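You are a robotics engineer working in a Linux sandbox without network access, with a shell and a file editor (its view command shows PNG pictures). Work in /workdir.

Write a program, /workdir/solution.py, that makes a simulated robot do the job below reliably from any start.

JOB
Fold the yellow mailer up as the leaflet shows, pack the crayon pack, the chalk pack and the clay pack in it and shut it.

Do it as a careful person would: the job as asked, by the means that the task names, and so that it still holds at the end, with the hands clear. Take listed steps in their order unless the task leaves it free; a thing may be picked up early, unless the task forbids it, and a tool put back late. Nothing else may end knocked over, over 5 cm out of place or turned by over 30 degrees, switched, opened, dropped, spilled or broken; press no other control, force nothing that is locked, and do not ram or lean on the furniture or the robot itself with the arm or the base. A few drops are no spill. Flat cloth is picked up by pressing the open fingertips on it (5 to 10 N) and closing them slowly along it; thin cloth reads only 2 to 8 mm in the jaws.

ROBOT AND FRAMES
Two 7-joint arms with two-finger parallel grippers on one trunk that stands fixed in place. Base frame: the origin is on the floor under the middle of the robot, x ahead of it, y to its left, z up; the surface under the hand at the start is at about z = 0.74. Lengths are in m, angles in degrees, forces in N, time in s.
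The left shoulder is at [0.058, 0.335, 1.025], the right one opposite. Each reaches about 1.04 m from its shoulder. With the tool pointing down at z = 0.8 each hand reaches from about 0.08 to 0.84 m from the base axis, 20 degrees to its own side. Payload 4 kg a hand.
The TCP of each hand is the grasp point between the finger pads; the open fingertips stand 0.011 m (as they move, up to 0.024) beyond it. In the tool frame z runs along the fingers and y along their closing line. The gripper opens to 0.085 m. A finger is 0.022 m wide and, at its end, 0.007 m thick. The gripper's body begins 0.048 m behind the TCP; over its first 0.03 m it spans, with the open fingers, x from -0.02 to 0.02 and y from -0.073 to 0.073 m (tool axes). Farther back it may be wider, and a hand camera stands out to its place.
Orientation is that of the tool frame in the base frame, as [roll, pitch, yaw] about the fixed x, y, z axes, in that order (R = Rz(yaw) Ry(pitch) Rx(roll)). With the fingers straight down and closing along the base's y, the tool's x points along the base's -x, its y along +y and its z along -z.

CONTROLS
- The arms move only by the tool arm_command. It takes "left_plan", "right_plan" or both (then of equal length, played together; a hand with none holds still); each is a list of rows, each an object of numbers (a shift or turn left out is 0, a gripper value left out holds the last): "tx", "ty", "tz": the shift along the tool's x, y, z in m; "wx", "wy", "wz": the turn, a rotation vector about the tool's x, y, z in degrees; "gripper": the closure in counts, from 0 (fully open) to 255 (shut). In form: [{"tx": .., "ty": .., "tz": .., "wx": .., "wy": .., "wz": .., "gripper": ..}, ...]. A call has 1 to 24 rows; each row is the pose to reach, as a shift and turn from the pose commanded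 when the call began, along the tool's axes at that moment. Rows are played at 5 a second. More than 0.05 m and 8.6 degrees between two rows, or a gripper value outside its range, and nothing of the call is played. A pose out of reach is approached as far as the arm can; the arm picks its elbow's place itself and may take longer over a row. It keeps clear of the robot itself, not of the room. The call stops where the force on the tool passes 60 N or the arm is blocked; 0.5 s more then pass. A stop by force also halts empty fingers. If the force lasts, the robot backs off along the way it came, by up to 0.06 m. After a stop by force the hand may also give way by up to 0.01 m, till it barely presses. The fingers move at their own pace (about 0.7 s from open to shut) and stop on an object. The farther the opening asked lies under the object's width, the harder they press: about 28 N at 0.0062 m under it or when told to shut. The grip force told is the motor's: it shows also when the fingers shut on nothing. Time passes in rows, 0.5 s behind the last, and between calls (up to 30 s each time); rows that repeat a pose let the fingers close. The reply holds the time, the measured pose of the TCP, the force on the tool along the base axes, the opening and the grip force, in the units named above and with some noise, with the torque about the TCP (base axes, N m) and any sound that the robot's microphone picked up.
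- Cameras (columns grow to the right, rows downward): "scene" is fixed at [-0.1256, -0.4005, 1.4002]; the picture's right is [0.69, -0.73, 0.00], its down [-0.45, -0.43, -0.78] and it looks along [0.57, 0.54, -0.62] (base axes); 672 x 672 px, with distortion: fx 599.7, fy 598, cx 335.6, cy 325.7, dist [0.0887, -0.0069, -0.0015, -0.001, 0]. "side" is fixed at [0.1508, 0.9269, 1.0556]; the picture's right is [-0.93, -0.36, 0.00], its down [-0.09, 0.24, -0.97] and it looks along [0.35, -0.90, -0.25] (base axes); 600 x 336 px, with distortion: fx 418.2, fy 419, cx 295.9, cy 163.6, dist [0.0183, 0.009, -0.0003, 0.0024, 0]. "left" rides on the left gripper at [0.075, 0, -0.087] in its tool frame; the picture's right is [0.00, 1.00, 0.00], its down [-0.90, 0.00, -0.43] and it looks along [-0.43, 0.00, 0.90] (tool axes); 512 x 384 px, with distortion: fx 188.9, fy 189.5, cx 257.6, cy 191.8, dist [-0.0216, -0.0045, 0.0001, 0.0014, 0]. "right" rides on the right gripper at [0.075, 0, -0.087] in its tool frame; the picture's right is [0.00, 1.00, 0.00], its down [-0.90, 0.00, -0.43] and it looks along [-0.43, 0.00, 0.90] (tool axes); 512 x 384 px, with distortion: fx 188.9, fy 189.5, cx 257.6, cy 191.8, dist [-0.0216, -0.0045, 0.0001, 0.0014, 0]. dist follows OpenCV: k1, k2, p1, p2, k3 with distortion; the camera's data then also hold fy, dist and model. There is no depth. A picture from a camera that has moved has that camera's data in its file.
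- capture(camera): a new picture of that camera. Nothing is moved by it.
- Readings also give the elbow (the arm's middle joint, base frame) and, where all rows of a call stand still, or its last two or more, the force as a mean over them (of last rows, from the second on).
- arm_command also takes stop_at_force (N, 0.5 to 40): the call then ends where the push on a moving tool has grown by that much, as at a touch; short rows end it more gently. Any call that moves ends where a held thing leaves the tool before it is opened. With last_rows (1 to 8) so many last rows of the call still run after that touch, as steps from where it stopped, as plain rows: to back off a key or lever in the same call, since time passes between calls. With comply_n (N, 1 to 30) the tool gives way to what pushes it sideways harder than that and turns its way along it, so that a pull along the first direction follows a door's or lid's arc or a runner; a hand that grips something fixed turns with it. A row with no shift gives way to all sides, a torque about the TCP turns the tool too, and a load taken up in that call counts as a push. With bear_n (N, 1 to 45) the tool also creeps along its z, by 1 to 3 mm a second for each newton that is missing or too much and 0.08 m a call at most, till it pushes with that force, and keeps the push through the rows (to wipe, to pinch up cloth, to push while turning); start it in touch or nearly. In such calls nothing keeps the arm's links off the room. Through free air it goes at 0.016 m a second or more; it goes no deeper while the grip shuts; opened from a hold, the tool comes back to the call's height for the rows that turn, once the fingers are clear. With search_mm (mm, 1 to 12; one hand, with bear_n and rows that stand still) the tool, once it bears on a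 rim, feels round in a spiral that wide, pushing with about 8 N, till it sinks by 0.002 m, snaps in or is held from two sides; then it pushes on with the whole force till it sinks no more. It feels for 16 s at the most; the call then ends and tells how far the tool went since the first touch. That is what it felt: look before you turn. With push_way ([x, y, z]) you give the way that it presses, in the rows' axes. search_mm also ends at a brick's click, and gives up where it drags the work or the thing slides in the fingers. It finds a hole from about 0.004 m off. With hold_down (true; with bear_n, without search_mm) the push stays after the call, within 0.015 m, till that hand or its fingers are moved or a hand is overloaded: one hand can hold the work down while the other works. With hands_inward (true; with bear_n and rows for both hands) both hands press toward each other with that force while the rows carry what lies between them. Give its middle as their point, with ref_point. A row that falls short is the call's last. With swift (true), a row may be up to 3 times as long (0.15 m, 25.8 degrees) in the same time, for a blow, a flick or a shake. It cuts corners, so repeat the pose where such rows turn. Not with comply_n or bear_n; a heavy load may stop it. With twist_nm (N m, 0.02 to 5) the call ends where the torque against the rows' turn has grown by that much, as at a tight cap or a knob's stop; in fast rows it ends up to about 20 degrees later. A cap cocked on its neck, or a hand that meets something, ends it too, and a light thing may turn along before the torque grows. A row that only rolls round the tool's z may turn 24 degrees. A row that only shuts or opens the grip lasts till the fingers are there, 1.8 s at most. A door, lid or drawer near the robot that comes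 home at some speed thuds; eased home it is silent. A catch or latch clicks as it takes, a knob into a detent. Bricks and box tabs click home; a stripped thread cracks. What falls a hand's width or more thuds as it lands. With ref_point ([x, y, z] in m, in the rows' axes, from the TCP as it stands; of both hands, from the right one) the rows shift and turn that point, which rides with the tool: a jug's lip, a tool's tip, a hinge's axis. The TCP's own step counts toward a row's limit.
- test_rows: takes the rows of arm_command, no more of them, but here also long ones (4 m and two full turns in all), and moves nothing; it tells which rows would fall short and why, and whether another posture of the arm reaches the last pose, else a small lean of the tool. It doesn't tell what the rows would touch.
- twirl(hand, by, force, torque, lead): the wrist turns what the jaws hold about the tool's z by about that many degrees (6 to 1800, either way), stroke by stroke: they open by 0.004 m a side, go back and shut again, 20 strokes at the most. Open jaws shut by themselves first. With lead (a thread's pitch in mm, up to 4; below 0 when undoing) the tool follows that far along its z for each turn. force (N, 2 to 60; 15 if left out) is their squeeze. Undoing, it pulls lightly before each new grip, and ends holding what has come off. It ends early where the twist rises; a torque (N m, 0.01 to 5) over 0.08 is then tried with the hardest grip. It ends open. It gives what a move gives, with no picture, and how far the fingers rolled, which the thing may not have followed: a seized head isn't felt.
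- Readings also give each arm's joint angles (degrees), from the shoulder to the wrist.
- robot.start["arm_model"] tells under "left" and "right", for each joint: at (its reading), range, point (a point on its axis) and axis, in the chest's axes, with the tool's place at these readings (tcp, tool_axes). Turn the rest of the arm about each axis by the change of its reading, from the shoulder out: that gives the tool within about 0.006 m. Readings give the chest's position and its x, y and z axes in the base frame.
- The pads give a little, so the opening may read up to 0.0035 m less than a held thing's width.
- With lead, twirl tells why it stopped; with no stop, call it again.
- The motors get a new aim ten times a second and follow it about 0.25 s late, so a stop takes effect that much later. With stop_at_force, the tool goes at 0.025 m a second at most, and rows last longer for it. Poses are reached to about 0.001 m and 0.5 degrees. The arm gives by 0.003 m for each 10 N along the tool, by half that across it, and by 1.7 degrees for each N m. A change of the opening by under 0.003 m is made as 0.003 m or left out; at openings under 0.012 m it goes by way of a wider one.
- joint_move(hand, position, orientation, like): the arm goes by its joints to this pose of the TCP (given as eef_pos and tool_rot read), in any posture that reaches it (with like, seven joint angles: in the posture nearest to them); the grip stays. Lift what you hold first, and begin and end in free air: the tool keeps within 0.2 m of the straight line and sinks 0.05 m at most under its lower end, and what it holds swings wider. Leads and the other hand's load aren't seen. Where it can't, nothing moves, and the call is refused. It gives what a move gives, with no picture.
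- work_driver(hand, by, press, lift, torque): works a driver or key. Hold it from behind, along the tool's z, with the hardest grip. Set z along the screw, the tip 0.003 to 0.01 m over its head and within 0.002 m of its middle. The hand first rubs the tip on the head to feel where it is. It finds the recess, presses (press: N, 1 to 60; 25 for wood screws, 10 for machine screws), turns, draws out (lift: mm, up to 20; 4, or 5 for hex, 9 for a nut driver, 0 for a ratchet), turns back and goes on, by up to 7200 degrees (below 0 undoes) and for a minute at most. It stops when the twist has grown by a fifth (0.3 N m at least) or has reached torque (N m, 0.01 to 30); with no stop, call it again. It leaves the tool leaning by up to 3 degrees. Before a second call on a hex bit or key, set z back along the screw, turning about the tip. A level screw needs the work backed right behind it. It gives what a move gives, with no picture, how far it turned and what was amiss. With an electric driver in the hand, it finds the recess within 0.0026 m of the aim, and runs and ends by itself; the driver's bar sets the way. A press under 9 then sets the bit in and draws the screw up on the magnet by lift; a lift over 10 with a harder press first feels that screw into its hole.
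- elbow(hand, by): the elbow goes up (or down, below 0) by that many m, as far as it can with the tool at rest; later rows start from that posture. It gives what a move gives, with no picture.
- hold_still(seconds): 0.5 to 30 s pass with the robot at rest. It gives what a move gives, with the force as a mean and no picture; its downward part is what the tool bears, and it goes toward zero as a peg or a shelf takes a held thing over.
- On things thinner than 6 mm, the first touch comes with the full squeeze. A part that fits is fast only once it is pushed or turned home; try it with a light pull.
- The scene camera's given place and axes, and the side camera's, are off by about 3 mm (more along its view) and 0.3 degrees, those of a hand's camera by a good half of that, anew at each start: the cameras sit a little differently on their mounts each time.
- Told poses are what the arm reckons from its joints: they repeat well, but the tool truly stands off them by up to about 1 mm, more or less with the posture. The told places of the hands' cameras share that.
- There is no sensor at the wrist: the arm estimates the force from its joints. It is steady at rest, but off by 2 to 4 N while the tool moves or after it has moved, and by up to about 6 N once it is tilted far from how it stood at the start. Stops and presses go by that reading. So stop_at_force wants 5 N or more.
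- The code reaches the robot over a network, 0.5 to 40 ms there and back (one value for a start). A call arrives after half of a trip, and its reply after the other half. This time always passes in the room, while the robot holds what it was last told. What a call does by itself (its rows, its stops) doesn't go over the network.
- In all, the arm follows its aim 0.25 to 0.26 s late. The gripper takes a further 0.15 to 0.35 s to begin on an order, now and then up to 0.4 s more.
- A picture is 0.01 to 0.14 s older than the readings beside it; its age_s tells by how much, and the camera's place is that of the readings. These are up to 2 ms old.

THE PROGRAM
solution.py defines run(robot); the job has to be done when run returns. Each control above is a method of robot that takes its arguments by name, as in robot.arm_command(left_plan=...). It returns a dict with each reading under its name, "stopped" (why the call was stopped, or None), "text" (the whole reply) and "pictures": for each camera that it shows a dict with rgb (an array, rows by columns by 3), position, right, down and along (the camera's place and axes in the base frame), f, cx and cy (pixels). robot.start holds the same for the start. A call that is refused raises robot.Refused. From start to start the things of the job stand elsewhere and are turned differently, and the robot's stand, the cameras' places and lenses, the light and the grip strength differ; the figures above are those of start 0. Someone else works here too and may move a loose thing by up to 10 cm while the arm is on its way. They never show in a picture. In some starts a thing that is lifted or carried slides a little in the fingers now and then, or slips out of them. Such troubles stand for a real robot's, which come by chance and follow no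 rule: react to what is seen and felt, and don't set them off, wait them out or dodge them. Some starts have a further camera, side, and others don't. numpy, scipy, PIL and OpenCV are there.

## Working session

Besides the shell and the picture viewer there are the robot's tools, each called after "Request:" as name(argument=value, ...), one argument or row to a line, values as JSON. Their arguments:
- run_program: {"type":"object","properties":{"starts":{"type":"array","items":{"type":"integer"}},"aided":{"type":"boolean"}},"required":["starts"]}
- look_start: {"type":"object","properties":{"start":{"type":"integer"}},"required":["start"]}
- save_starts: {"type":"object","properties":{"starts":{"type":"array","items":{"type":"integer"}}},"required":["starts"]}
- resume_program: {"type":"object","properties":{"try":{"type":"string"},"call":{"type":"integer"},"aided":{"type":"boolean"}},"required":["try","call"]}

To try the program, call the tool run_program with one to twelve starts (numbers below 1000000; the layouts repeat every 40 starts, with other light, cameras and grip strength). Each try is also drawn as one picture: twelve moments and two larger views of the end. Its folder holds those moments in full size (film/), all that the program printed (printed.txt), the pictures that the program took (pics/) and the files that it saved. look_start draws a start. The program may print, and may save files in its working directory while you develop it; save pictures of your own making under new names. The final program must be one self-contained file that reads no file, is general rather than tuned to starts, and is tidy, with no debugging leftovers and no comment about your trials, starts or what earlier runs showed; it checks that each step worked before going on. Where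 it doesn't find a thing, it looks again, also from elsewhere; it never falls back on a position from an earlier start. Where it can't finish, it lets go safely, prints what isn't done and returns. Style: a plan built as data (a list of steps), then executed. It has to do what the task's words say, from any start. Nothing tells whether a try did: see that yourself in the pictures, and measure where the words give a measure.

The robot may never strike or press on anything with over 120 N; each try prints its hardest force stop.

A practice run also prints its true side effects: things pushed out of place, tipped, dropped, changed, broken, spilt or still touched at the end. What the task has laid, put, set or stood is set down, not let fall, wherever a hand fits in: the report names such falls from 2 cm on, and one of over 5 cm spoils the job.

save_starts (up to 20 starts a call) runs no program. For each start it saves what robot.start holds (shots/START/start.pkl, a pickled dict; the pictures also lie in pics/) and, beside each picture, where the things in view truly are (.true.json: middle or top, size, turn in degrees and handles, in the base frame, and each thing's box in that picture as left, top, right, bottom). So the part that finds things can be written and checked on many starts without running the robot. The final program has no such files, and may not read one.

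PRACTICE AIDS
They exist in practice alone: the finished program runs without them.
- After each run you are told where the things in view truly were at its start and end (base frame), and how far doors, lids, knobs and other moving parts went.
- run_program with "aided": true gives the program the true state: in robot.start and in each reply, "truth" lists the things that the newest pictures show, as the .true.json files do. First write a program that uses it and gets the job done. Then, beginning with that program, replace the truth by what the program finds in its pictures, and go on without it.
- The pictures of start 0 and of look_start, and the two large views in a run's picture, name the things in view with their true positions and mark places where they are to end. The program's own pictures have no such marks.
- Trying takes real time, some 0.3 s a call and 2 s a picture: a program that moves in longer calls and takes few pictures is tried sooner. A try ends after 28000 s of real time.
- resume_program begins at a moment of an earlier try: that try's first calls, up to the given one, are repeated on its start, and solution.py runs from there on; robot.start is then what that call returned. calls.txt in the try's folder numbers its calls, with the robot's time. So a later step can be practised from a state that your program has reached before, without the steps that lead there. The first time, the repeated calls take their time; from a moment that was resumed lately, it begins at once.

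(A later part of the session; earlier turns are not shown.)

```bash
cd /workdir; cat src/60_flat.py src/80_lid.py src/90_plan.py
```

```text
# ---------------------------------------------------------------- finding and placing the blank

def survey(cell):
    """Find the flat blank, correct the cameras' mounts on it by looking from two sides, and map the table."""
    slack = np.pad(vec(10, 10, 5), (0, len(NAMES) - 1))
    pictures = []
    for hand in HANDS:
        cell.take_posture(hand, 1030)
    for x, y in ((450, 180), (380, 180), (480, 330), (480, 0)):
        cell.hover(Frame(x, y, -90), 0, 270)
        pictures += [cell.capture(hand) for hand in HANDS]
        guess = search_pose(Mailer([x - 40, y, -90, *slack[3:]]), pictures[-2:], 280, 180)
        blank, quality = fit(guess, pictures[-2:], slack)
        if quality > 0.6:
            break
    else:
        raise Trouble("no flat yellow blank is to be seen")
    over = Frame(blank.frame.x, blank.frame.y, WORK_YAW)
    for spin in (0, 179):
        cell.hover(over, 80, 260, spin)
        pictures += [cell.capture(hand) for hand in HANDS]
    cell.hover(over, 80, 260)
    blank, quality = fit(blank, pictures, slack, mount_slack=2.0)
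    if quality < 0.8:
        raise Trouble("the pictures of the blank don't agree")
    cell.mailer, cell.table = blank, TableMap(pictures)
    cell.mounts = {picture.hand: picture.mount for picture in pictures}


SIDE_ROOM = [(s * u, v, 0) for s in SIDE for u, v in ((222, -50), (222, 50), (262, -30), (262, 20), (140, 100))]
FLAT_ROOM = SIDE_ROOM + [(-65, 260, 0), (65, 260, 0), (-138, 185, 0), (138, 185, 0)]
TUCK_ROOM = FLAT_ROOM + [(-30, 290, 0), (5, 290, 0)]
BOX_ROOM = [(s * 135, v, 0) for s in SIDE for v in (-60, 0, 60, 130)]
Berth = namedtuple("Berth", "room front low high")
# room: points that must be free; front: the least way from the floor's middle to the table's edge;
# low, high: the corners of the area in which both arms reach well.
FOR_CREASING = Berth(TUCK_ROOM, 90, (375, 190), (450, 240))
FOR_FRONT = Berth(FLAT_ROOM, 131, (395, 190), (520, 240))
FOR_BACK = Berth(TUCK_ROOM, 70, (380, 190), (450, 240))
FOR_SIDES = Berth(SIDE_ROOM, 70, (430, 195), (470, 240))
FOR_PACKING = Berth(BOX_ROOM, 70, (450, 110), (485, 150))


def berth_cost(cell, berth, places, yaw, spare):
    points = Frame(0, 0, yaw).to_base(berth.room)[:, :2] + places[:, None]
    lack = np.maximum(spare - cell.table.gap(points), 0).max(1)
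    lack += np.maximum(cell.table.edge + berth.front + spare - places[:, 0], 0)
    outside = places - np.clip(places, np.add(berth.low, spare), np.subtract(berth.high, spare))
    return lack + 0.2 * np.linalg.norm(outside, axis=1)


def best_place(cell, berth):
    places = np.mgrid[300:600:2, 100:400:2].reshape(2, -1).T
    middle = np.add(berth.low, berth.high) / 2
    return places[(berth_cost(cell, berth, places, WORK_YAW, spare=8)
                   + 0.01 * np.linalg.norm(places - middle, axis=1)).argmin()]


def lies_in(cell, berth, leeway=1):
    box = cell.box
    here, there = (berth_cost(cell, berth, np.array([place]), yaw, spare=0)[0]
                   for place, yaw in (((box.x, box.y), box.yaw), (best_place(cell, berth), WORK_YAW)))
    return here < there + 2 * leeway and abs(wrap(box.yaw - WORK_YAW)) < 2 + leeway


def drag(cell, berth):
    """Press on the card with both hands and slide it to its berth. The card lags behind the fingers,
    so they go a little farther."""
    if cell.fold["back wall"] < 45:
        grips = {"left": ((-60, 170), UPRIGHT), "right": ((125, 0), UPRIGHT)}
    elif cell.fold["left outer wall"] < 10 and cell.fold["right outer wall"] < 10:
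        grips = {hand: ((s * 130, -12), lean(s * 18, -3)) for s, hand in SIDE.items()}
    else:
        return shift_box(cell, berth)

    def at(frame, z):
        return {hand: frame.low([*spot, z], axes) for hand, (spot, axes) in grips.items()}

    def lead_hands(*stations, step=40):
        cell.move_both({hand: [station[hand] for station in stations] for hand in HANDS}, step)

    start = cell.mailer.state[:3]
    way = np.append(best_place(cell, berth) - start[:2], wrap(WORK_YAW - start[2]))
    shares = np.linspace(0, 1, int(max(np.linalg.norm(way[:2]) / 10, abs(way[2]) / 3.3)) + 3)
    frames = [Frame(*start + share * way * (1.15, 1.15, 1.2)) for share in shares]
    lead_hands(at(frames[0], 130), at(frames[0], 10))
    lead_hands(at(frames[0], -1.6), step=6)
    lead_hands(*[at(frame, -1.6) for frame in frames[1:]])
    lead_hands(at(frames[-1], 10), step=8)
    lead_hands(at(frames[-1], 130))
    cell.mailer = cell.mailer.moved(*start + way)


def shift_box(cell, berth):
    """Take the standing box by its front wall and slide it to its berth."""
    start, goal, wall = cell.box, Frame(*best_place(cell, berth), WORK_YAW), cell.fold["front wall"]
    axes = lean(0, min(wall, 90) - 90, -90)

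    def at(frame, radius, opening):
        return frame.tip(vec(32, -49, HALF_CARD) + radius * raised(-V, min(wall, 90)), axes, opening)

    cell.move("left", start.tip([-260, -25, 290], UPRIGHT))
    cell.move("right", start.tip([110, -40, 270], axes, 26), at(start, 130, 26), at(start, 75, 26))
    cell.move("right", at(start, 42, 26), *[at(start, 42, 0)] * 6, step=12)
    cell.move("right", *[at(goal, 42, 0)] * 2, step=10)
    cell.mailer = cell.mailer.moved(goal.x, goal.y, goal.yaw)
    cell.move("right", *[at(goal, 42, 26)] * 5, at(goal, 75, 26), step=12)
    cell.move("right", at(goal, 130, 26), goal.tip([110, -40, 270], axes))


# ---------------------------------------------------------------- creasing flat flaps

def lift_edge(cell, hand, hinge, out, length, spot, holder_axes, push, angle):
    """No finger fits under a flat flap. So one hand holds the card down at spot, while the other pushes
    on the flap's cut edge and takes it up by friction, till the crease keeps a bend."""
    box, holder, hinge = cell.box, "left" if hand == "right" else "right", vec(*hinge, 0)
    half = 11 if out[1] else 7

    def edge_at(point):
        return box.tip(point + half * out, UPRIGHT)

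    def pressure(bend):
        return (cell.felt(hand) - unloaded) @ raised(out, bend)

    edge, above = hinge + length * out, box.low([*spot, 60], holder_axes)
    cell.move_both({hand: [edge_at(edge + 8 * out + 60 * Z)], holder: [above]})
    cell.move(hand, edge_at(edge + 8 * out + 10 * Z))
    release = cell.hold(holder, spot, holder_axes, min(46, 2 * push), 10)
    unloaded, held = cell.felt(hand), cell.aim[holder]
    braced = held._replace(place=held.place + box.axes @ give(holder_axes, 0.55 * push * out))
    cell.move(hand, edge_at(edge + 8 * out - 1.5 * Z), edge_at(edge - 2 * Z), step=6)
    aim = edge + give(UPRIGHT, -push * out) - (3 + 6 * max(0, out[1])) * Z
    cell.move_both({hand: [edge_at(aim)], holder: [braced]}, step=4)
    for _ in range(3):
        if pressure(0) > push - 2:
            break
        aim -= give(UPRIGHT, min(6, push - pressure(0)) * out)
        cell.move(hand, edge_at(aim))
    bend, kept = 0, True
    for _ in range(12):
        stride, more = min(6 if bend < 16 else 12, angle - bend), np.clip(0.6 * (push - pressure(bend)), -4, 4)
        way = []
        for to in np.linspace(bend, bend + stride, int(np.ceil(stride / 3)) + 1)[1:]:
            swing = raised(out, to) - raised(out, bend)
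            way.append(aim + length * swing + give(UPRIGHT, -push * swing - more * raised(out, to)))
        cell.move(hand, *map(edge_at, way))
        aim, edge = way[-1], box.to_local(cell.fingertips(hand)) - half * out
        bend = max(0, np.degrees(np.arctan2(edge[2], (edge - hinge) @ out)))
        kept = pressure(bend) > push / 3
        if bend > angle - 3 or not kept:
            break
    cell.move_both({hand: [edge_at(edge)], holder: [held]}, step=6)
    beyond = hinge + (length + 14) * out
    cell.move(hand, edge_at(edge + 8 * out - 3 * Z), edge_at(beyond + (edge[2] + (-6 if kept else 2)) * Z),
              edge_at(beyond + 70 * Z), step=20)
    cell.move(holder, *release, above)


def lift_side(cell, s):
    lift_edge(cell, SIDE[s], (s * 156, 0), s * U, 60.7, (s * 132, 0), lean(-s * 30), 16 + cell.attempt, 50)


def lift_tuck(cell):
    lift_edge(cell, "left", (-12, 202.5), V, 54, (10, 180), lean(38), 25 + cell.attempt, 50)


def lift_front(cell):
    lift_edge(cell, "right", (24, -49), -V, 58.5, (20, 2), lean(-24, 28), 29 + cell.attempt, 44)


# ---------------------------------------------------------------- front wall, back wall and ears

def fold_front(cell):
    """Slip under the creased front wall, raise it and push it far over the floor."""
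    box, holder_axes, axes = cell.box, lean(-22, 28), lean(20, -8)

    def at(angle, radius, dz=0):
        return box.tip(vec(40, -49, HALF_CARD + dz) + radius * raised(-V, angle) - lead(axes, V - 0.5 * Z), axes)

    cell.move_both({"left": [box.low([12, 2, 60], holder_axes)], "right": [box.low([40, -135, 70], axes)]})
    release = cell.hold("left", (12, 2), holder_axes, 40, 10, brace=-4 * V)
    cell.move("right", at(17, 72, -13))
    cell.move("right", at(17, 62, -13), at(17, 52, -13), at(24, 52, -14), at(31, 52, -15), at(40, 53, -16),
              at(50, 53, -16), at(60, 54, -15), at(70, 54, -13), at(80, 55, -11), step=10)
    cell.move("right", *[at(angle, 47) for angle in (90, 100, 110, 120, 130, 140, 148, 155, 160, 160)])
    cell.move("right", *[at(angle, 47) for angle in range(150, 55, -10)], at(60, 70, 30))
    cell.move("left", *release, box.low([12, 2, 90], holder_axes))


def fold_back(cell):
    """Raise back wall, lid and tuck flap as one lever by the flap's edge, in two strokes, so that the
    lid's crease isn't bent; then push the wall itself far over the floor."""
    box, holder_axes, tilted = cell.box, lean(35), lean(0, 18)

    def at(angle, radius, dz=0, dv=0, axes=UPRIGHT):
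        return box.tip(vec(55, 49 + dv, dz) + radius * raised(V, angle) - 11 * axes[:, 0], axes)

    cell.move_both({"left": [box.tip([-60, 200, 200], UPRIGHT)], "right": [box.low([138, 2, 40], holder_axes)]})
    release = cell.hold("right", (138, 2), holder_axes, 35, 40)
    cell.move("left", at(4.5, 216, 100), at(4.5, 216, 10))
    cell.move("left", at(4.5, 214, -15), at(4.5, 202, -15), *[at(a, 201, -15) for a in (8, 12, 16, 20)], step=8)
    cell.move("left", *[at(a, 201, -15) for a in range(24, 57, 4)])
    cell.move("left", *[at(a, 201, -15) for a in range(50, 25, -6)], at(22, 215, -15), at(22, 228, -15))
    cell.move("left", at(21, 215, -68, 8.5), at(21, 201, -68, 8.5), step=15)
    cell.move("left", *[at(a, 201, -68 + (a - 21) * 0.08, 8.5) for a in np.linspace(21, 85, 15)[1:]])
    cell.move("left", *[at(a, 138) for a in range(85, 128, 7)])
    cell.move("left", at(126, 110), at(126, 80, axes=tilted), at(126, 52, axes=tilted), step=15)
    cell.move("left", *[at(a, 52, axes=tilted) for a in (138, 138, 147, 147, 153, 153, 153)], step=5)
    cell.move("left", *[at(a, 52, axes=tilted) for a in range(145, 119, -8)], at(110, 70, axes=tilted),
              *[at(a, 105, axes=tilted) for a in range(100, 59, -8)], step=20)
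    cell.move("right", *release, box.low([170, 0, 120], UPRIGHT))
    cell.move("left", box.low([0, 150, 270], UPRIGHT))


def fold_ear(cell, s, wall):
    """Sweep an ear round its hinge till it nearly meets its wall."""
    box, hand, back = cell.box, SIDE[s], wall == "back"
    out, upright = (V if back else -V), cell.fold[f"{wall} wall"]
    hinge, inward = s * 90 * U + 49 * out + HALF_CARD * Z + 15 * raised(out, upright), raised(out, upright + 90)
    # How the wrist leans outward and back as the ear's angle grows.
    angles, outward, backward = zip(*([(0, 50, 12), (35, 48, 2), (70, 38, -12), (110, 30, -16), (170, 26, -18)]
                                      if back else [(0, 28, -15), (90, 28, -5), (170, 26, 0)]))

    def at(angle, radius=36, dz=0, deeper=0):
        along, push = s * cos(angle) * U + sin(angle) * inward, -s * sin(angle) * U + cos(angle) * inward
        spin = np.interp(angle, [35, 110], [12, 0]) if back and s < 0 else 0
        axes = lean(s * np.interp(angle, angles, outward), np.interp(angle, angles, backward), spin)
        point = hinge + radius * along - push * (thickness(axes, push) + HALF_CARD - deeper)
        return box.tip([*point[:2], np.interp(angle, [0, 90, 180], [16, 19, 16]) + dz], axes)

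    release = cell.hold_floor(s, box.low([s * 170, -70, 130], lean(s * 25)), v=0, tilt=10)
    if back:
        cell.move(hand, at(-10, 80, 90, -12), at(-10, 70, 15, -14), at(-10, 38, 0, -14))
    else:
        cell.move(hand, at(-10, 35, 90, -48), at(-10, 35, 0, -44), at(-10, 35, 0, -12))
    cell.move(hand, *[at(a, deeper=np.interp(a, [0, 120, 180], [0, 2, 4])) for a in [*range(-10, 181, 10), 180, 180]])
    cell.move(hand, *[at(a) for a in range(165, 69, -15)], at(70, 40, 10, -4), at(70, 70, 90, -4))
    cell.move(SIDE[-s], *release)


# ---------------------------------------------------------------- wings, tuck flap and lid

LID_HINGE, LID_LENGTH = vec(0, 49, 60.4), 94.5


def forward(angle):
    """The upward direction, tipped toward the front wall."""
    return raised(-V, 90 - angle)


def lid_angle(cell):
    return cell.fold["back wall"] + cell.fold["lid"] - 90


def on_flap(lid, flap, radius):
    return LID_HINGE + LID_LENGTH * forward(lid) + radius * forward(lid + flap)


def fold_wing(cell, s):
    """Sweep a wing of the standing lid round its hinge; the lid gives way a little meanwhile."""
    box, hand, rest = cell.box, SIDE[s], lid_angle(cell)

    def at(angle, radius=38, dz=0, deeper=0, load=1):
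        lid = rest + load * np.interp(angle, [0, 15, 90, 165, 180], [0, 9, 0, -10, -13])
        inward = forward(lid + 90)
        along, push = s * cos(angle) * U + sin(angle) * inward, -s * sin(angle) * U + cos(angle) * inward
        axes = lean(s * np.interp(angle, [0, 90, 170], [26, 30, 22]), np.interp(angle, [0, 90, 170], [0, -12, -25]))
        point = LID_HINGE + s * 82 * U + 48 * forward(lid) + radius * along + dz * Z
        return box.tip(point - push * (thickness(axes, push) + HALF_CARD - deeper), axes)

    release = side_hold(cell, s)
    cell.move(hand, at(0, 130, 40, -5), at(0, 110, 20, -22), at(0, 38, 0, -16))
    cell.move(hand, *[at(a, deeper=np.interp(a, [0, 120, 180], [2, 3, 4])) for a in [*range(0, 181, 10), 180, 180]])
    cell.move(hand, *[at(a, load=(a - 75) / 105) for a in range(168, 71, -12)], at(72, 70, 20, -6, load=0))
    cell.move(SIDE[-s], *release)


def fold_tuck(cell):
    """Press on the edge of the tuck flap, along the lid, till the flap has buckled past square."""
    box, rest, start = cell.box, lid_angle(cell), cell.fold["tuck flap"]

    def at(flap, force=0, lid=13, back=0):
        axes = lean(0, -np.interp(flap, [20, 60, 110], [5, 14, 32]))
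        return box.tip(on_flap(lid, flap, 54) - back * axes[:, 2] - 0.5 * force * forward(lid), axes)

    cell.move("left", box.tip([-220, -20, 250], UPRIGHT))
    cell.move("right", box.tip([30, -20, 280], UPRIGHT), at(start, lid=rest, back=50), at(start, lid=rest, back=8))
    cell.move("right", at(start, lid=rest), at(start, 8, rest + 1), at(start, 14, rest + 6), step=4)
    cell.move("right", *[at(flap, min(22, 6.5 / sin(flap)), np.interp(flap, [start, start + 12], [rest + 6, 13]))
                         for flap in [*np.linspace(start, 110, 19)[1:], 110, 110]])
    cell.move("right", *[at(flap, lid=(flap - 45) / 5) for flap in range(100, 44, -11)], at(45, lid=0, back=30),
              box.tip([30, -20, 280], UPRIGHT))


def shut_lid(cell):
    """Squeeze lid and tuck flap into a V between the jaws, carry them down till the flap is behind the
    front wall, let the flap go and press the lid home."""
    box, rest, start = cell.box, lid_angle(cell), cell.fold["tuck flap"]
    bite, folded = 30, 122
    narrow = 2 * bite * cos(folded / 2) + 2 * HALF_CARD * sin(folded / 2)

    def jaws(point, tilt, width, deeper):
        # Leaning back, the arm reaches only if it also leans to its own side.
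        aside = np.interp(tilt, [-10, 20], [0, 16])
        point = point + (deeper - 11 * sin(aside)) * lean(0, tilt)[:, 2] + 29 * sin(aside) * U
        return box.tip(point, turn(U, -tilt) @ lean(aside, 0, -90), width)

    def by_flap(lid, flap, tilt, width, deeper):
        point = on_flap(lid, flap, bite) - HALF_CARD * forward(lid + flap + 90) + width / 2 * forward(-90 - tilt)
        return jaws(point, tilt, width, deeper)

    def by_lid(lid, tilt, width, deeper=2.5):
        point = LID_HINGE + (LID_LENGTH - bite) * forward(lid) - HALF_CARD * forward(lid + 90)
        return jaws(point - width / 2 * forward(-90 - tilt), tilt, width, deeper)

    def on_lid(z):
        return box.tip([0, -32, z], lean(0, -8, -90))

    cell.move("left", box.tip([-260, -60, 250], UPRIGHT))
    cell.move("right", box.tip([150, -25, 270], lean(0, 0, -90)))
    if rest < 62:
        grasp = np.clip(rest, 10, 44)
        tilt = 90 - folded / 2 - grasp
        cell.move("right", by_flap(rest, start, min(tilt, 6), 66, -50))
        cell.move("right", by_flap(rest, start, tilt, 66, -6), step=20)
        cell.move("right", *[by_flap(rest + (grasp - rest) * k, start + (folded - start) * k, tilt,
                                     66 + (narrow - 66) * k ** 2, 2.5 * k) for k in [*np.linspace(0, 1, 11), 1]], step=20)
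        for first, last in ((grasp, 45), (45, 56), (56, 66)):
            cell.move("right", *[by_lid(lid, 90 - folded / 2 - lid, narrow) for lid in np.arange(last, first, -3.5)[::-1]],
                      step=20)
        # The hand straightens as it opens, so that the front finger passes over the front wall.
        cell.move("right", *[by_lid(66, *pair) for pair in ((-33, 34), (-28, 38), (-23, 44), (-18, 50), (-15, 56))],
                  *[by_lid(66, -15, 62)] * 3, step=20)
        cell.move("right", *[by_lid(lid, 51 - lid, 62) for lid in (70, 74, 78, 82, 86, 88, 88)], step=20)
        cell.move("right", *[by_lid(lid, 51 - lid, 62, 0) for lid in range(84, 65, -4)], by_lid(66, -15, 62, -60), step=20)
    cell.move("right", on_lid(140), on_lid(110))
    cell.move("right", on_lid(64), *[on_lid(50)] * 3, on_lid(62), step=5)
    cell.move("right", on_lid(130))


# ---------------------------------------------------------------- the plan

Step = namedtuple("Step", "name act arguments likely check")
# act(cell, *arguments) does the step; likely holds the angles at which creases should then rest;
# check(cell) tells from the newest look whether the step is done.


def placing(name, berth):
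    return Step(name, drag, (berth,), {}, lambda cell: lies_in(cell, berth))


def folding(name, act, arguments, goals, also=None):
    """goals gives each crease its least, likely and greatest angle; also, other creases that move."""
    likely = {**(also or {}), **{crease: angles[1] for crease, angles in goals.items()}}
    return Step(name, act, arguments, likely,
                lambda cell: all(low <= cell.fold[crease] <= high for crease, (low, _, high) in goals.items()))


def packing(name):
    return Step(f"pack the {name}", put_pack, (name,), {}, lambda cell: name in contents(cell))


def pushing(name):
    return Step(f"push the {name} aside", push_aside, (name,), {}, lambda cell: lies_aside(cell, name))


UNFLIPPING = Step("turn the wrists back", Cell.unflip_wrists, (), {}, lambda cell: not any(map(cell.wrist_flipped, HANDS)))
PLAN = [
    placing("lay the blank straight", FOR_CREASING),
    *[folding(f"crease the {side} inner wall", lift_side, (s,), {f"{side} inner wall": (13, 20, 60)})
      for s, side in SIDE.items()],
    folding("crease the tuck flap", lift_tuck, (), {"tuck flap": (13, 19, 60)}),
    placing("bring the front wall onto the table", FOR_FRONT),
    folding("crease the front wall", lift_front, (), {"front wall": (11, 17, 60)}),
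    folding("fold the front wall up", fold_front, (), {"front wall": (68, 78, 100)}),
    placing("bring the tuck flap within reach", FOR_BACK),
    folding("fold the back wall up", fold_back, (), {"back wall": (68, 78, 100)}, {"lid": 0, "tuck flap": 22}),
    placing("bring the sides within reach", FOR_SIDES),
    *[folding(f"fold the {side} {wall} ear in", fold_ear, (s, wall), {f"{side} {wall} ear": (78, 90, 110)},
              {f"{wall} wall": 68}) for s, side in SIDE.items() for wall in ("front", "back")],
    folding("push the walls upright", raise_walls, (), {"front wall": (72, 76, 92), "back wall": (72, 76, 92)}),
    *[step for s, side in SIDE.items() for step in (
        folding(f"roll the {side} side over", roll_side, (s,), {f"{side} outer wall": (24, 36, 96)},
                {f"{side} wall top": 56, f"{side} inner wall": 25}),
        folding(f"lock the {side} side", lock_side, (s,), {f"{side} outer wall": (84, 90, 96)},
                {f"{side} wall top": 93, f"{side} inner wall": 86, "front wall": 88, "back wall": 88}))],
    Step("press the sides' tops flat", press_tops, (), {}, lambda cell: cell.tops_pressed),
    UNFLIPPING,
    placing("bring the box near the packs", FOR_PACKING),
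    *[folding(f"fold the {side} wing in", fold_wing, (s,), {f"{side} lid wing": (80, 90, 110)}, {"lid": 0})
      for s, side in SIDE.items()],
    packing("crayon pack"),
    pushing("crayon pack"),
    packing("chalk pack"),
    pushing("chalk pack"),
    packing("clay pack"),
    UNFLIPPING,
    folding("fold the tuck flap", fold_tuck, (), {"tuck flap": (48, 58, 90)}, {"lid": 0}),
    Step("shut the lid", shut_lid, (), {"lid": 91, "tuck flap": 88}, lambda cell: lid_angle(cell) > 86),
]
ATTEMPTS = 4


def carry_out(cell, step):
    """Do a step and look whether it worked; try again where it didn't."""
    if step.act is drag:
        cell.berth, = step.arguments
    for attempt in range(ATTEMPTS):
        if step.check(cell):
            return
        if step.act is not drag and not lies_in(cell, cell.berth, leeway=4 if attempt < 2 else 1):
            carry_out(cell, placing("bring the mailer back", cell.berth))
        cell.attempt = attempt
        try:
            step.act(cell, *step.arguments)
        except Trouble as trouble:
            print(f"Trouble with '{step.name}': {trouble}")
            cell.let_go()
        cell.look(step.likely)
    if not step.check(cell):
        raise Trouble(f"'{step.name}' didn't work in {ATTEMPTS} attempts")


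def run(robot):
    cell, steps = Cell(robot), list(PLAN)
    try:
        survey(cell)
        cell.look({})
        while steps:
            carry_out(cell, steps[0])
            print("Done:", steps.pop(0).name)
    except Trouble as trouble:
        cell.let_go()
        print(f"Stopped: {trouble}. Not done: {'; '.join(step.name for step in steps)}.")
```

```bash
cd /workdir; cat src/30_vision.py src/32_track.py src/34_table.py src/36_packs.py; cat tools/b.sh tools/r.py tools/t.py
```

```text
# ---------------------------------------------------------------- seeing

CARD_YELLOW = 0.30


def disc(size):
    return cv2.getStructuringElement(cv2.MORPH_ELLIPSE, (size, size))


def read(image, pixels):
    """The values of an image at fractional pixels."""
    flat = pixels.reshape(-1, pixels.shape[-2], 2).astype(np.float32)
    values = cv2.remap(image, flat, None, cv2.INTER_LINEAR, borderMode=cv2.BORDER_REPLICATE)
    return values.reshape(pixels.shape[:-1] + image.shape[2:])


class Picture:
    """A hand camera's picture. mount corrects the camera's told pose: a shift and a turn in its own axes."""

    def __init__(self, hand, data, mount):
        self.hand, self.data = hand, data
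        self.remount(mount)
        self.rgb = cv2.GaussianBlur(np.asarray(data["rgb"], np.float32), (0, 0), 0.6) + 4
        red, green, blue = np.moveaxis(self.rgb, 2, 0)
        self.yellow = (green - blue) / (green + blue)
        self.card = (self.yellow > CARD_YELLOW) & (red > 0.95 * green)
        light = np.log(self.rgb.sum(2))
        self.dark_line = cv2.morphologyEx(light, cv2.MORPH_BLACKHAT, disc(7))
        black = ((self.rgb.max(2) < 85) & (np.ptp(self.rgb, axis=2) < 22)).astype(np.uint8)
        column, row = int(data["cx"]), int(data["cy"])
        black[row + 16:, column - 12:column + 12] = 1
        gripper = cv2.dilate(cv2.morphologyEx(black, cv2.MORPH_OPEN, disc(5)), disc(13))
        self.clear = np.pad(1.0 - gripper[3:-3, 3:-3], 3).astype(np.float32)
        self.near_line = cv2.dilate(self.dark_line, disc(3)) * self.clear
        self.vote = (2.0 * self.card - 1).astype(np.float32) * self.clear

    def remount(self, mount):
        told = np.array([self.data[name] for name in ("right", "down", "along")], float).T
        self.mount = np.array(mount, float)
        self.eye = 1000 * np.array(self.data["position"], float) + told @ self.mount[:3]
        self.axes = told @ Rotation.from_rotvec(self.mount[3:], degrees=True).as_matrix()

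    def project(self, points):
        local = (points - self.eye) @ self.axes
        x, y = np.moveaxis(np.clip(local[..., :2] / np.maximum(local[..., 2:], 1), -1.8, 1.8), -1, 0)
        k1, k2, p1, p2, k3 = self.data.get("dist", [0] * 5)
        r2 = x * x + y * y
        gain = 1 + r2 * (k1 + r2 * (k2 + r2 * k3))
        x, y = x * gain + 2 * p1 * x * y + p2 * (r2 + 2 * x * x), y * gain + 2 * p2 * x * y + p1 * (r2 + 2 * y * y)
        f = self.data["f"]
        return np.stack([f * x + self.data["cx"], self.data.get("fy", f) * y + self.data["cy"]], -1) - 0.5

    def on_level(self, pixels, z):
        """The points at a height that some pixels show."""
        f, centre = self.data["f"], (self.data["cx"] - 0.5, self.data["cy"] - 0.5)
        lens = np.array([(f, 0, centre[0]), (0, self.data.get("fy", f), centre[1]), (0, 0, 1)])
        slopes = cv2.undistortPoints(pixels[:, None], lens, np.array(self.data.get("dist", [0] * 5), float))[:, 0]
        rays = np.pad(slopes, ((0, 0), (0, 1)), constant_values=1) @ self.axes.T
        return self.eye + rays * (z - self.eye[2]) / np.minimum(rays[:, 2:], -0.05)

    def covered(self, mailer):
        """The pixels that the mailer would cover."""
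        mask = np.zeros(self.card.shape, np.uint8)
        for outline in mailer.outlines():
            cv2.fillPoly(mask, [np.round(8 * self.project(outline)).astype(np.int32)], 1, shift=3)
        return mask > 0


def overlap(mailer, pictures):
    """Yellow pixels that the mailer would cover, less the others that it would cover."""
    return sum(picture.vote[picture.covered(mailer)].sum() for picture in pictures)


def search_pose(mailer, pictures, reach, swing):
    """The mailer where it covers the yellow best, within reach and swing of where it was."""
    points = mailer.frame.to_local(np.concatenate(
        [outline + share * (outline.mean(0) - outline) for outline in mailer.outlines() for share in (0.05, 0.5)]))
    votes = [cv2.GaussianBlur(picture.vote, (0, 0), 2) for picture in pictures]

    def slide(place, yaw, reach):
        for step in (20, 6, 2):
            shifts = np.array(list(product(*[step * np.arange(-(reach // step), reach // step + 1)] * 2, [0])))
            placed = Frame(*place, yaw).to_base(points) + shifts[:, None]
            score = sum(read(vote, picture.project(placed)).sum(1) for vote, picture in zip(votes, pictures))
            place, reach = place + shifts[score.argmax(), :2], min(reach, step)
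        return mailer.moved(*place, yaw)

    for step in (6, 2):
        x, y, yaw = mailer.state[:3]
        mailer = max((slide(vec(x, y), yaw + more, reach) for more in np.arange(-swing, swing + 1, step)),
                     key=lambda candidate: overlap(candidate, pictures))
        reach, swing = 12, 4
    return mailer


Edges = namedtuple("Edges", "panel point pixel normal outer")


def visible_edges(mailer, picture):
    """The edge points that a picture should show: outer ones, where yellow ends, and inner ones,
    where the card's dark cut face stands before other panels."""
    middle = mailer.place(EDGE_PANEL, EDGE_POINT)
    sight = unit(middle - picture.eye)
    distance = np.linalg.norm(middle - picture.eye, axis=1)
    pixel_size = distance / picture.data["f"]
    out, face = mailer.carry(EDGE_PANEL, EDGE_OUT), mailer.axes[EDGE_PANEL, :, 2]
    across = unit(np.cross(np.cross(face, out), sight))
    across *= np.where((across * out).sum(1) < 0, -1, 1)[:, None]
    offset = across * pixel_size[:, None]
    others = EDGE_PANEL != np.arange(len(NAMES))[:, None]
    before = [np.where(others, mailer.meets(picture.eye, middle + k * offset), np.inf).min(0) for k in (-2, 0)]
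    unhidden = np.minimum(*before) > 1 - 6 / distance
    inside, near, far = (np.isfinite(mailer.meets(picture.eye, middle + k * offset)).any(0) for k in (-3.5, 2.5, 5))
    outer = inside & ~near & ~far
    inner = inside & near & far & EDGE_CUT & (-2 * HALF_CARD * (sight * out).sum(1) > 0.75 * pixel_size)
    point = EDGE_POINT - np.outer(outer * HALF_CARD * np.sign((sight * face).sum(1)), Z)
    pixel = picture.project(mailer.place(EDGE_PANEL, point))
    tangent = unit(picture.project(middle + np.cross(face, out)) - picture.project(middle))
    normal = tangent[:, ::-1] * (1, -1)
    normal *= np.sign((normal * (picture.project(middle + offset) - picture.project(middle))).sum(1))[:, None]
    keep = unhidden & (outer | inner) & (read(picture.clear, pixel) > 0.99)
    return Edges(EDGE_PANEL[keep], point[keep], pixel[keep], normal[keep], outer[keep])


def find_edges(edges, picture, reach):
    """How many pixels along its normal each edge really lies; NaN where it isn't found."""
    steps = np.arange(-reach - 2, reach + 2.1, 0.5)
    line = edges.pixel[:, None] + steps[:, None] * edges.normal[:, None]
    yellow, dark = read(picture.yellow, line), read(picture.dark_line, line)
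    inside, outside = yellow[:, :-6], yellow[:, 6:]
    drop = (inside - outside) * (inside > CARD_YELLOW) * (outside < CARD_YELLOW)
    strength = np.where(edges.outer[:, None], drop / 0.1, dark[:, 3:-3] / 0.15)
    strength *= read(picture.clear, line)[:, 3:-3] > 0.5
    middle = steps[3:-3]
    peak = (strength * np.exp(-0.3 * (middle / reach) ** 2)).argmax(1)
    weight = np.maximum(strength - 0.5 * strength.max(1, keepdims=True), 0) * (np.abs(middle - middle[peak, None]) < 2)
    found = strength[np.arange(len(peak)), peak] > 1
    return np.where(found, (weight * middle).sum(1) / np.maximum(weight.sum(1), 1e-9), np.nan)


def fit(mailer, pictures, slack, mount_slack=0):
    """Draw the model's edges onto the pictures' edges. slack tells how far each number of the state
    may be off, mount_slack the same for the cameras' mounts, which are then corrected too.
    Returns the mailer and the share of its outer edges that lie where the pictures show them."""
    count = len(mailer.state)
    mounts = {picture.hand: picture.mount for picture in pictures}
    slack = np.concatenate([slack, *[mount_slack * vec(1, 1, 1, 0.1, 0.1, 0.1)] * len(mounts)])
    free = np.flatnonzero(slack)
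    first = np.concatenate([mailer.state, *mounts.values()])

    def adopt(numbers):
        for picture in pictures:
            picture.remount(numbers[count:].reshape(-1, 6)[list(mounts).index(picture.hand)])
        return Mailer(numbers[:count])

    def along_normals(numbers):
        model = adopt(numbers)
        return np.concatenate([(picture.project(model.place(e.panel, e.point)) * e.normal).sum(1)
                               for picture, e in zip(pictures, edges)])

    numbers = first.copy()
    for reach in (7, 5, 3, 2, 2):
        mailer = adopt(numbers)
        edges = [visible_edges(mailer, picture) for picture in pictures]
        seen = [(e, picture) for e, picture in zip(edges, pictures) if len(e.panel)]
        if not seen:
            return mailer, 0.0
        miss = np.concatenate([find_edges(e, picture, reach) for e, picture in seen])
        found, now = np.isfinite(miss), along_normals(numbers)
        slopes = np.stack([(along_normals(numbers + 0.1 * np.eye(len(first))[k]) - now) / 0.1 for k in free], 1)[found]
        left, prior = miss[found], np.diag(slack[free] ** -2.0)
        for scale in (reach, reach / 2, reach / 3):
            weighted = slopes.T * (0.5 / (1 + (left / scale) ** 2) ** 2)
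            change = np.linalg.solve(weighted @ slopes + prior,
                                     weighted @ miss[found] + prior @ (first - numbers)[free])
            left = miss[found] - slopes @ change
        numbers[free] += change
    outer = np.concatenate([e.outer for e in edges])
    return adopt(numbers), (np.abs(left[outer[found]]) < 1.5).sum() / max(outer.sum(), 40)


def scan_crease(mailer, pictures, name, angles):
    """The mailer with one crease at the angle that explains the pictures best: its panel covers yellow,
    and the panel's cut edges lie on dark lines."""
    cut = (EDGE_PANEL == NAMES.index(name)) & EDGE_CUT

    def merit(model):
        edge = model.place(EDGE_PANEL[cut], EDGE_POINT[cut])
        lines = sum(np.minimum(read(picture.near_line, picture.project(edge)) / 0.2, 1).sum() for picture in pictures)
        return overlap(model, pictures) + 5 * lines - 1.5 * min(abs(model.fold[name] - mailer.fold[name]), 30)

    return max((mailer.changed({name: angle}) for angle in angles), key=merit)


def lid_by_print(mailer, pictures):
    """A lid that is nearly shut doesn't show in the outline. But only at its true angle does its print
    look the same in two pictures."""
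    spots = np.array(list(product(range(-70, 71, 2), range(120, 192, 2), [-HALF_CARD])), float)

    def likeness(model):
        points = model.place(NAMES.index("lid"), spots)
        colours = [np.log(read(picture.rgb, picture.project(points))) for picture in pictures]
        return np.corrcoef([(colour - colour.mean(0)).ravel() for colour in colours])[0, 1]

    best = max((mailer.changed({"lid": angle}) for angle in range(40, 105)), key=likeness)
    return best if likeness(best) > 0.7 else mailer.changed({"lid": min(mailer.fold["lid"], 80)})


def held_fast(mailer, changed):
    """The creases that the locked sides hold fast, with their angles."""
    locked = [side for side in HANDS if mailer.fold[f"{side} outer wall"] > 80 and f"{side} outer wall" not in changed]
    parts = {"outer wall": 89.5, "wall top": 94, "inner wall": 85.5, "front ear": 89.5, "back ear": 89.5}
    walls = {"front wall": 90, "back wall": 90} if len(locked) == 2 else {}
    return {**{f"{side} {part}": angle for side in locked for part, angle in parts.items()}, **walls}


def track(mailer, pictures, likely):
    """Follow the mailer from its last state to the one in the pictures. The creases in likely have gone
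    to about the angles given there, or else have stayed."""
    fast = held_fast(mailer, likely)
    still = [*fast, "tuck flap"]
    slack = vec(10, 10, 5, *[12 if name in likely else 0 if name in still else 3 for name in NAMES[1:]])
    results = []
    for (reach, swing), folds in product(((20, 6), (140, 42)), (likely, {}) if likely else ({},)):
        model = search_pose(mailer.changed({**folds, **fast}), pictures, reach, swing)
        for name in NAMES:
            if name in likely:
                model = scan_crease(model, pictures, name, range(0, 120, 3))
        results.append(fit(model, pictures, slack))
        if results[-1][1] > 0.75:
            break
    model, quality = max(results, key=lambda result: result[1])
    return lid_by_print(model, pictures) if model.fold["lid"] > 55 else model, quality
class TableMap:
    """Where the table is free: bare wood, or the blank lying on it. What no picture shows isn't free."""
    STEP = 3.0
    CORNER = vec(100, -450)

    def __init__(self, pictures):
        rows, columns = np.mgrid[:290, :380]
        grid = np.stack([self.CORNER[0] + self.STEP * rows, self.CORNER[1] + self.STEP * columns, TABLE + 0 * rows], -1)
        warmth = np.zeros(rows.shape)
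        for picture in pictures:
            pixels = picture.project(grid)
            red, green, blue = np.moveaxis(read(picture.rgb, pixels), -1, 0)
            seen = np.maximum((red - blue) / (red + blue), 1.7 * (green - blue) / (green + blue))
            warmth = np.maximum(warmth, seen * (read(picture.clear, pixels) > 0.99))
        wood = np.median(warmth[(warmth > 0.12) & (warmth < 0.38)])
        taken = warmth < 0.58 * wood
        _, labels, stats, _ = cv2.connectedComponentsWithStats(taken.astype(np.uint8))
        free = ~taken | (stats[labels, cv2.CC_STAT_AREA] < 350)
        _, labels, stats, _ = cv2.connectedComponentsWithStats(free.astype(np.uint8), connectivity=4)
        free = labels == 1 + stats[1:, cv2.CC_STAT_AREA].argmax()
        width = free.sum(1)
        first = int(np.argmax(width > 0.6 * width.max()))
        self.edge = self.CORNER[0] + self.STEP * first
        free[:first + 3] = True
        inside, outside = (cv2.distanceTransform(part.astype(np.uint8), cv2.DIST_L2, 5) for part in (free, ~free))
        self.distance = self.STEP * (inside - outside)

    def gap(self, points):
        """How far points lie from the things on the table."""
        return read(self.distance, ((points[..., :2] - self.CORNER) / self.STEP)[..., ::-1])


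# Each pack's colour: its strongest channel, and by what factor that passes the other two.
PACK_COLOURS = {"crayon pack": (0, 1.9), "chalk pack": (2, 1.3), "clay pack": (1, 1.25)}
PACK_LENGTH, PACK_WIDTH, PACK_HEIGHT = 78.0, 42.0, 17.0
PACK_CORNERS = np.array(list(product((-0.5, 0.5), (-0.5, 0.5), (0, 1)))) * (PACK_WIDTH, PACK_LENGTH, PACK_HEIGHT)
ALL_ROUND = np.array([(cos(angle), sin(angle)) for angle in range(0, 360, 15)]).T
Pack = namedtuple("Pack", "frame base misfit")


def in_colour(picture, name):
    channel, factor = PACK_COLOURS[name]
    others = np.delete(picture.rgb, channel, 2).max(2)
    return picture.rgb[..., channel] > np.maximum(factor * others, others + 9)


def colour_patches(picture, name):
    """The hulls of the patches in a pack's colour, largest first."""
    mask = in_colour(picture, name).astype(np.uint8)
    contours = cv2.findContours(mask, cv2.RETR_EXTERNAL, cv2.CHAIN_APPROX_SIMPLE)[0]
    return [cv2.convexHull(contour)[:, 0].astype(float)
            for contour in sorted(contours, key=cv2.contourArea, reverse=True)[:5] if cv2.contourArea(contour) > 60]


def fit_corners(picture, hull, corners, first):
    """The numbers for which corners(numbers) fill a hull best, and by how much they still miss it."""
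    extent = (hull @ ALL_ROUND).max(0) + 0.4
    result = least_squares(lambda numbers: (picture.project(corners(numbers)) @ ALL_ROUND).max(0) - extent,
                           first, loss="soft_l1")
    pixel_size = np.linalg.norm(corners(result.x).mean(0) - picture.eye) / picture.data["f"]
    return result.x, pixel_size * np.sqrt(np.mean(result.fun ** 2))


def find_packs(name, pictures, base_at):
    """A pack lying flat, its length along v, fitted to each patch of its colour; the best fit comes first.
    base_at tells how far over the table a pack would lie at a place."""
    packs = []
    for picture in pictures:
        for hull in colour_patches(picture, name):
            top = picture.on_level(hull, TABLE + PACK_HEIGHT)
            centre, sides, angle = cv2.minAreaRect(top[:, :2].astype(np.float32))
            if 20 < min(sides) < 75 and 45 < max(sides) < 115:
                base = base_at(vec(*centre, TABLE))
                pose, misfit = fit_corners(picture, hull, lambda pose: Frame(*pose).to_base(PACK_CORNERS + base * Z),
                                           [*centre, angle + 90 * (sides[0] > sides[1])])
                packs.append(Pack(Frame(*pose), base, misfit))
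    return sorted(packs, key=lambda pack: pack.misfit)


def packs_inside(box, picture):
    """Where along u each pack in the mailer lies. In the shade there, only parts of a pack show its colour;
    the rest of it is told from the card."""
    places = np.arange(-84, 85)
    spots = np.array(list(product(places, range(-34, 42), [2 * HALF_CARD + PACK_HEIGHT])))
    pixels = picture.project(box.to_base(spots))

    def area(mask):
        strips = read(mask.astype(np.float32), pixels).reshape(len(places), -1).sum(1)
        return np.convolve(strips, np.ones(int(PACK_WIDTH) + 1), "same")

    coloured = {name: area(in_colour(picture, name)) for name in PACK_COLOURS}
    rest = area(~picture.card) - sum(coloured.values())
    return {name: places[((rest + 2 * own) * (own > 0.8 * own.max())).argmax()]
            for name, own in coloured.items() if own.max() > 280}


#!/bin/bash
# tools/b.sh final | truth | vision [extra.py] : build solution.py from src/
cd /workdir
if [ "$1" = final ]; then cat src/*.py > solution.py; else (cat src/*.py; echo "AID='$1'"; cat dev/aid.py $2) > solution.py; fi
python3 -m py_compile solution.py
"""tools/r.py RUN CALL MODE 'first' ['last'] [extra.py] : build a solution.py that resumes after the look that ended at CALL"""
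import sys,os,zlib,base64
exec(open('/workdir/tools/vis.py').read())
L,t=loadlog(sys.argv[1]); n=int(sys.argv[2]); e=next(e for e in L if e['calls']==n)
s=np.where(np.isfinite(e['true']),e['true'],e['seen']) if e['true'] is not None else e['seen']
m={p['hand']:list(map(float,p['mount'])) for p in e['pics']}
blob=base64.b64encode(zlib.compress(pickle.dumps((list(map(float,s)),m,float(t['edge']),np.clip(t['distance'],-120,120).astype(int).tolist())),9)).decode()
a=sys.argv[4:]; extra=open(a.pop()).read() if a[-1].endswith('.py') else ''
open('/workdir/v/resume.py','w').write(f"FIRST_CALL={n}\nSAVED='{blob}'\ndef run(robot): resume(robot,{','.join(map(repr,a))})\n"+extra)
os.system(f'/workdir/tools/b.sh {sys.argv[3]} v/resume.py')
"""tools/t.py RUN first last [q] : per call: tip (box frame), aim - tip, force"""
exec(open('/workdir/tools/vis.py').read())
T=pickle.load(open(sorted(glob.glob(f'/workdir/runs/{sys.argv[1]}*/trace.pkl'),key=len)[0],'rb')); np.set_printoptions(precision=0,suppress=True)
f=lambda a,p=0:' '.join(f'{x:.{p}f}' for x in a)
for e in T:
    if int(sys.argv[2])<=e['n']<=int(sys.argv[3]):
        B=Frame(*e['box'][:3]); out=[]
        for h in e['hands']:
            p,R,o=e['pose'][h]; r=e['rows'][h]; a=e['aim'][h][0]+e['aim'][h][1]@vec(r['tx'],r['ty'],r['tz'])*1000
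            out.append(f"{h[0]} tip {f(B.to_local(p+finger_length(o)*R[:,2]),1)} off {f((a-p)@B.axes)} F {f(e['force'][h]@B.axes)}"+(f" o {o:.1f}/{e['grip'][h]:.0f}" if o>1 else '')+(f" q {f(e['q'][h])} el {f(np.array(e['elbow'][h])*1000)}" if len(sys.argv)>4 else ''))
        print(e['n'],[w for w in e['who'] if w not in('call','play','move','move_both')][-1][:9],' | '.join(out))
```

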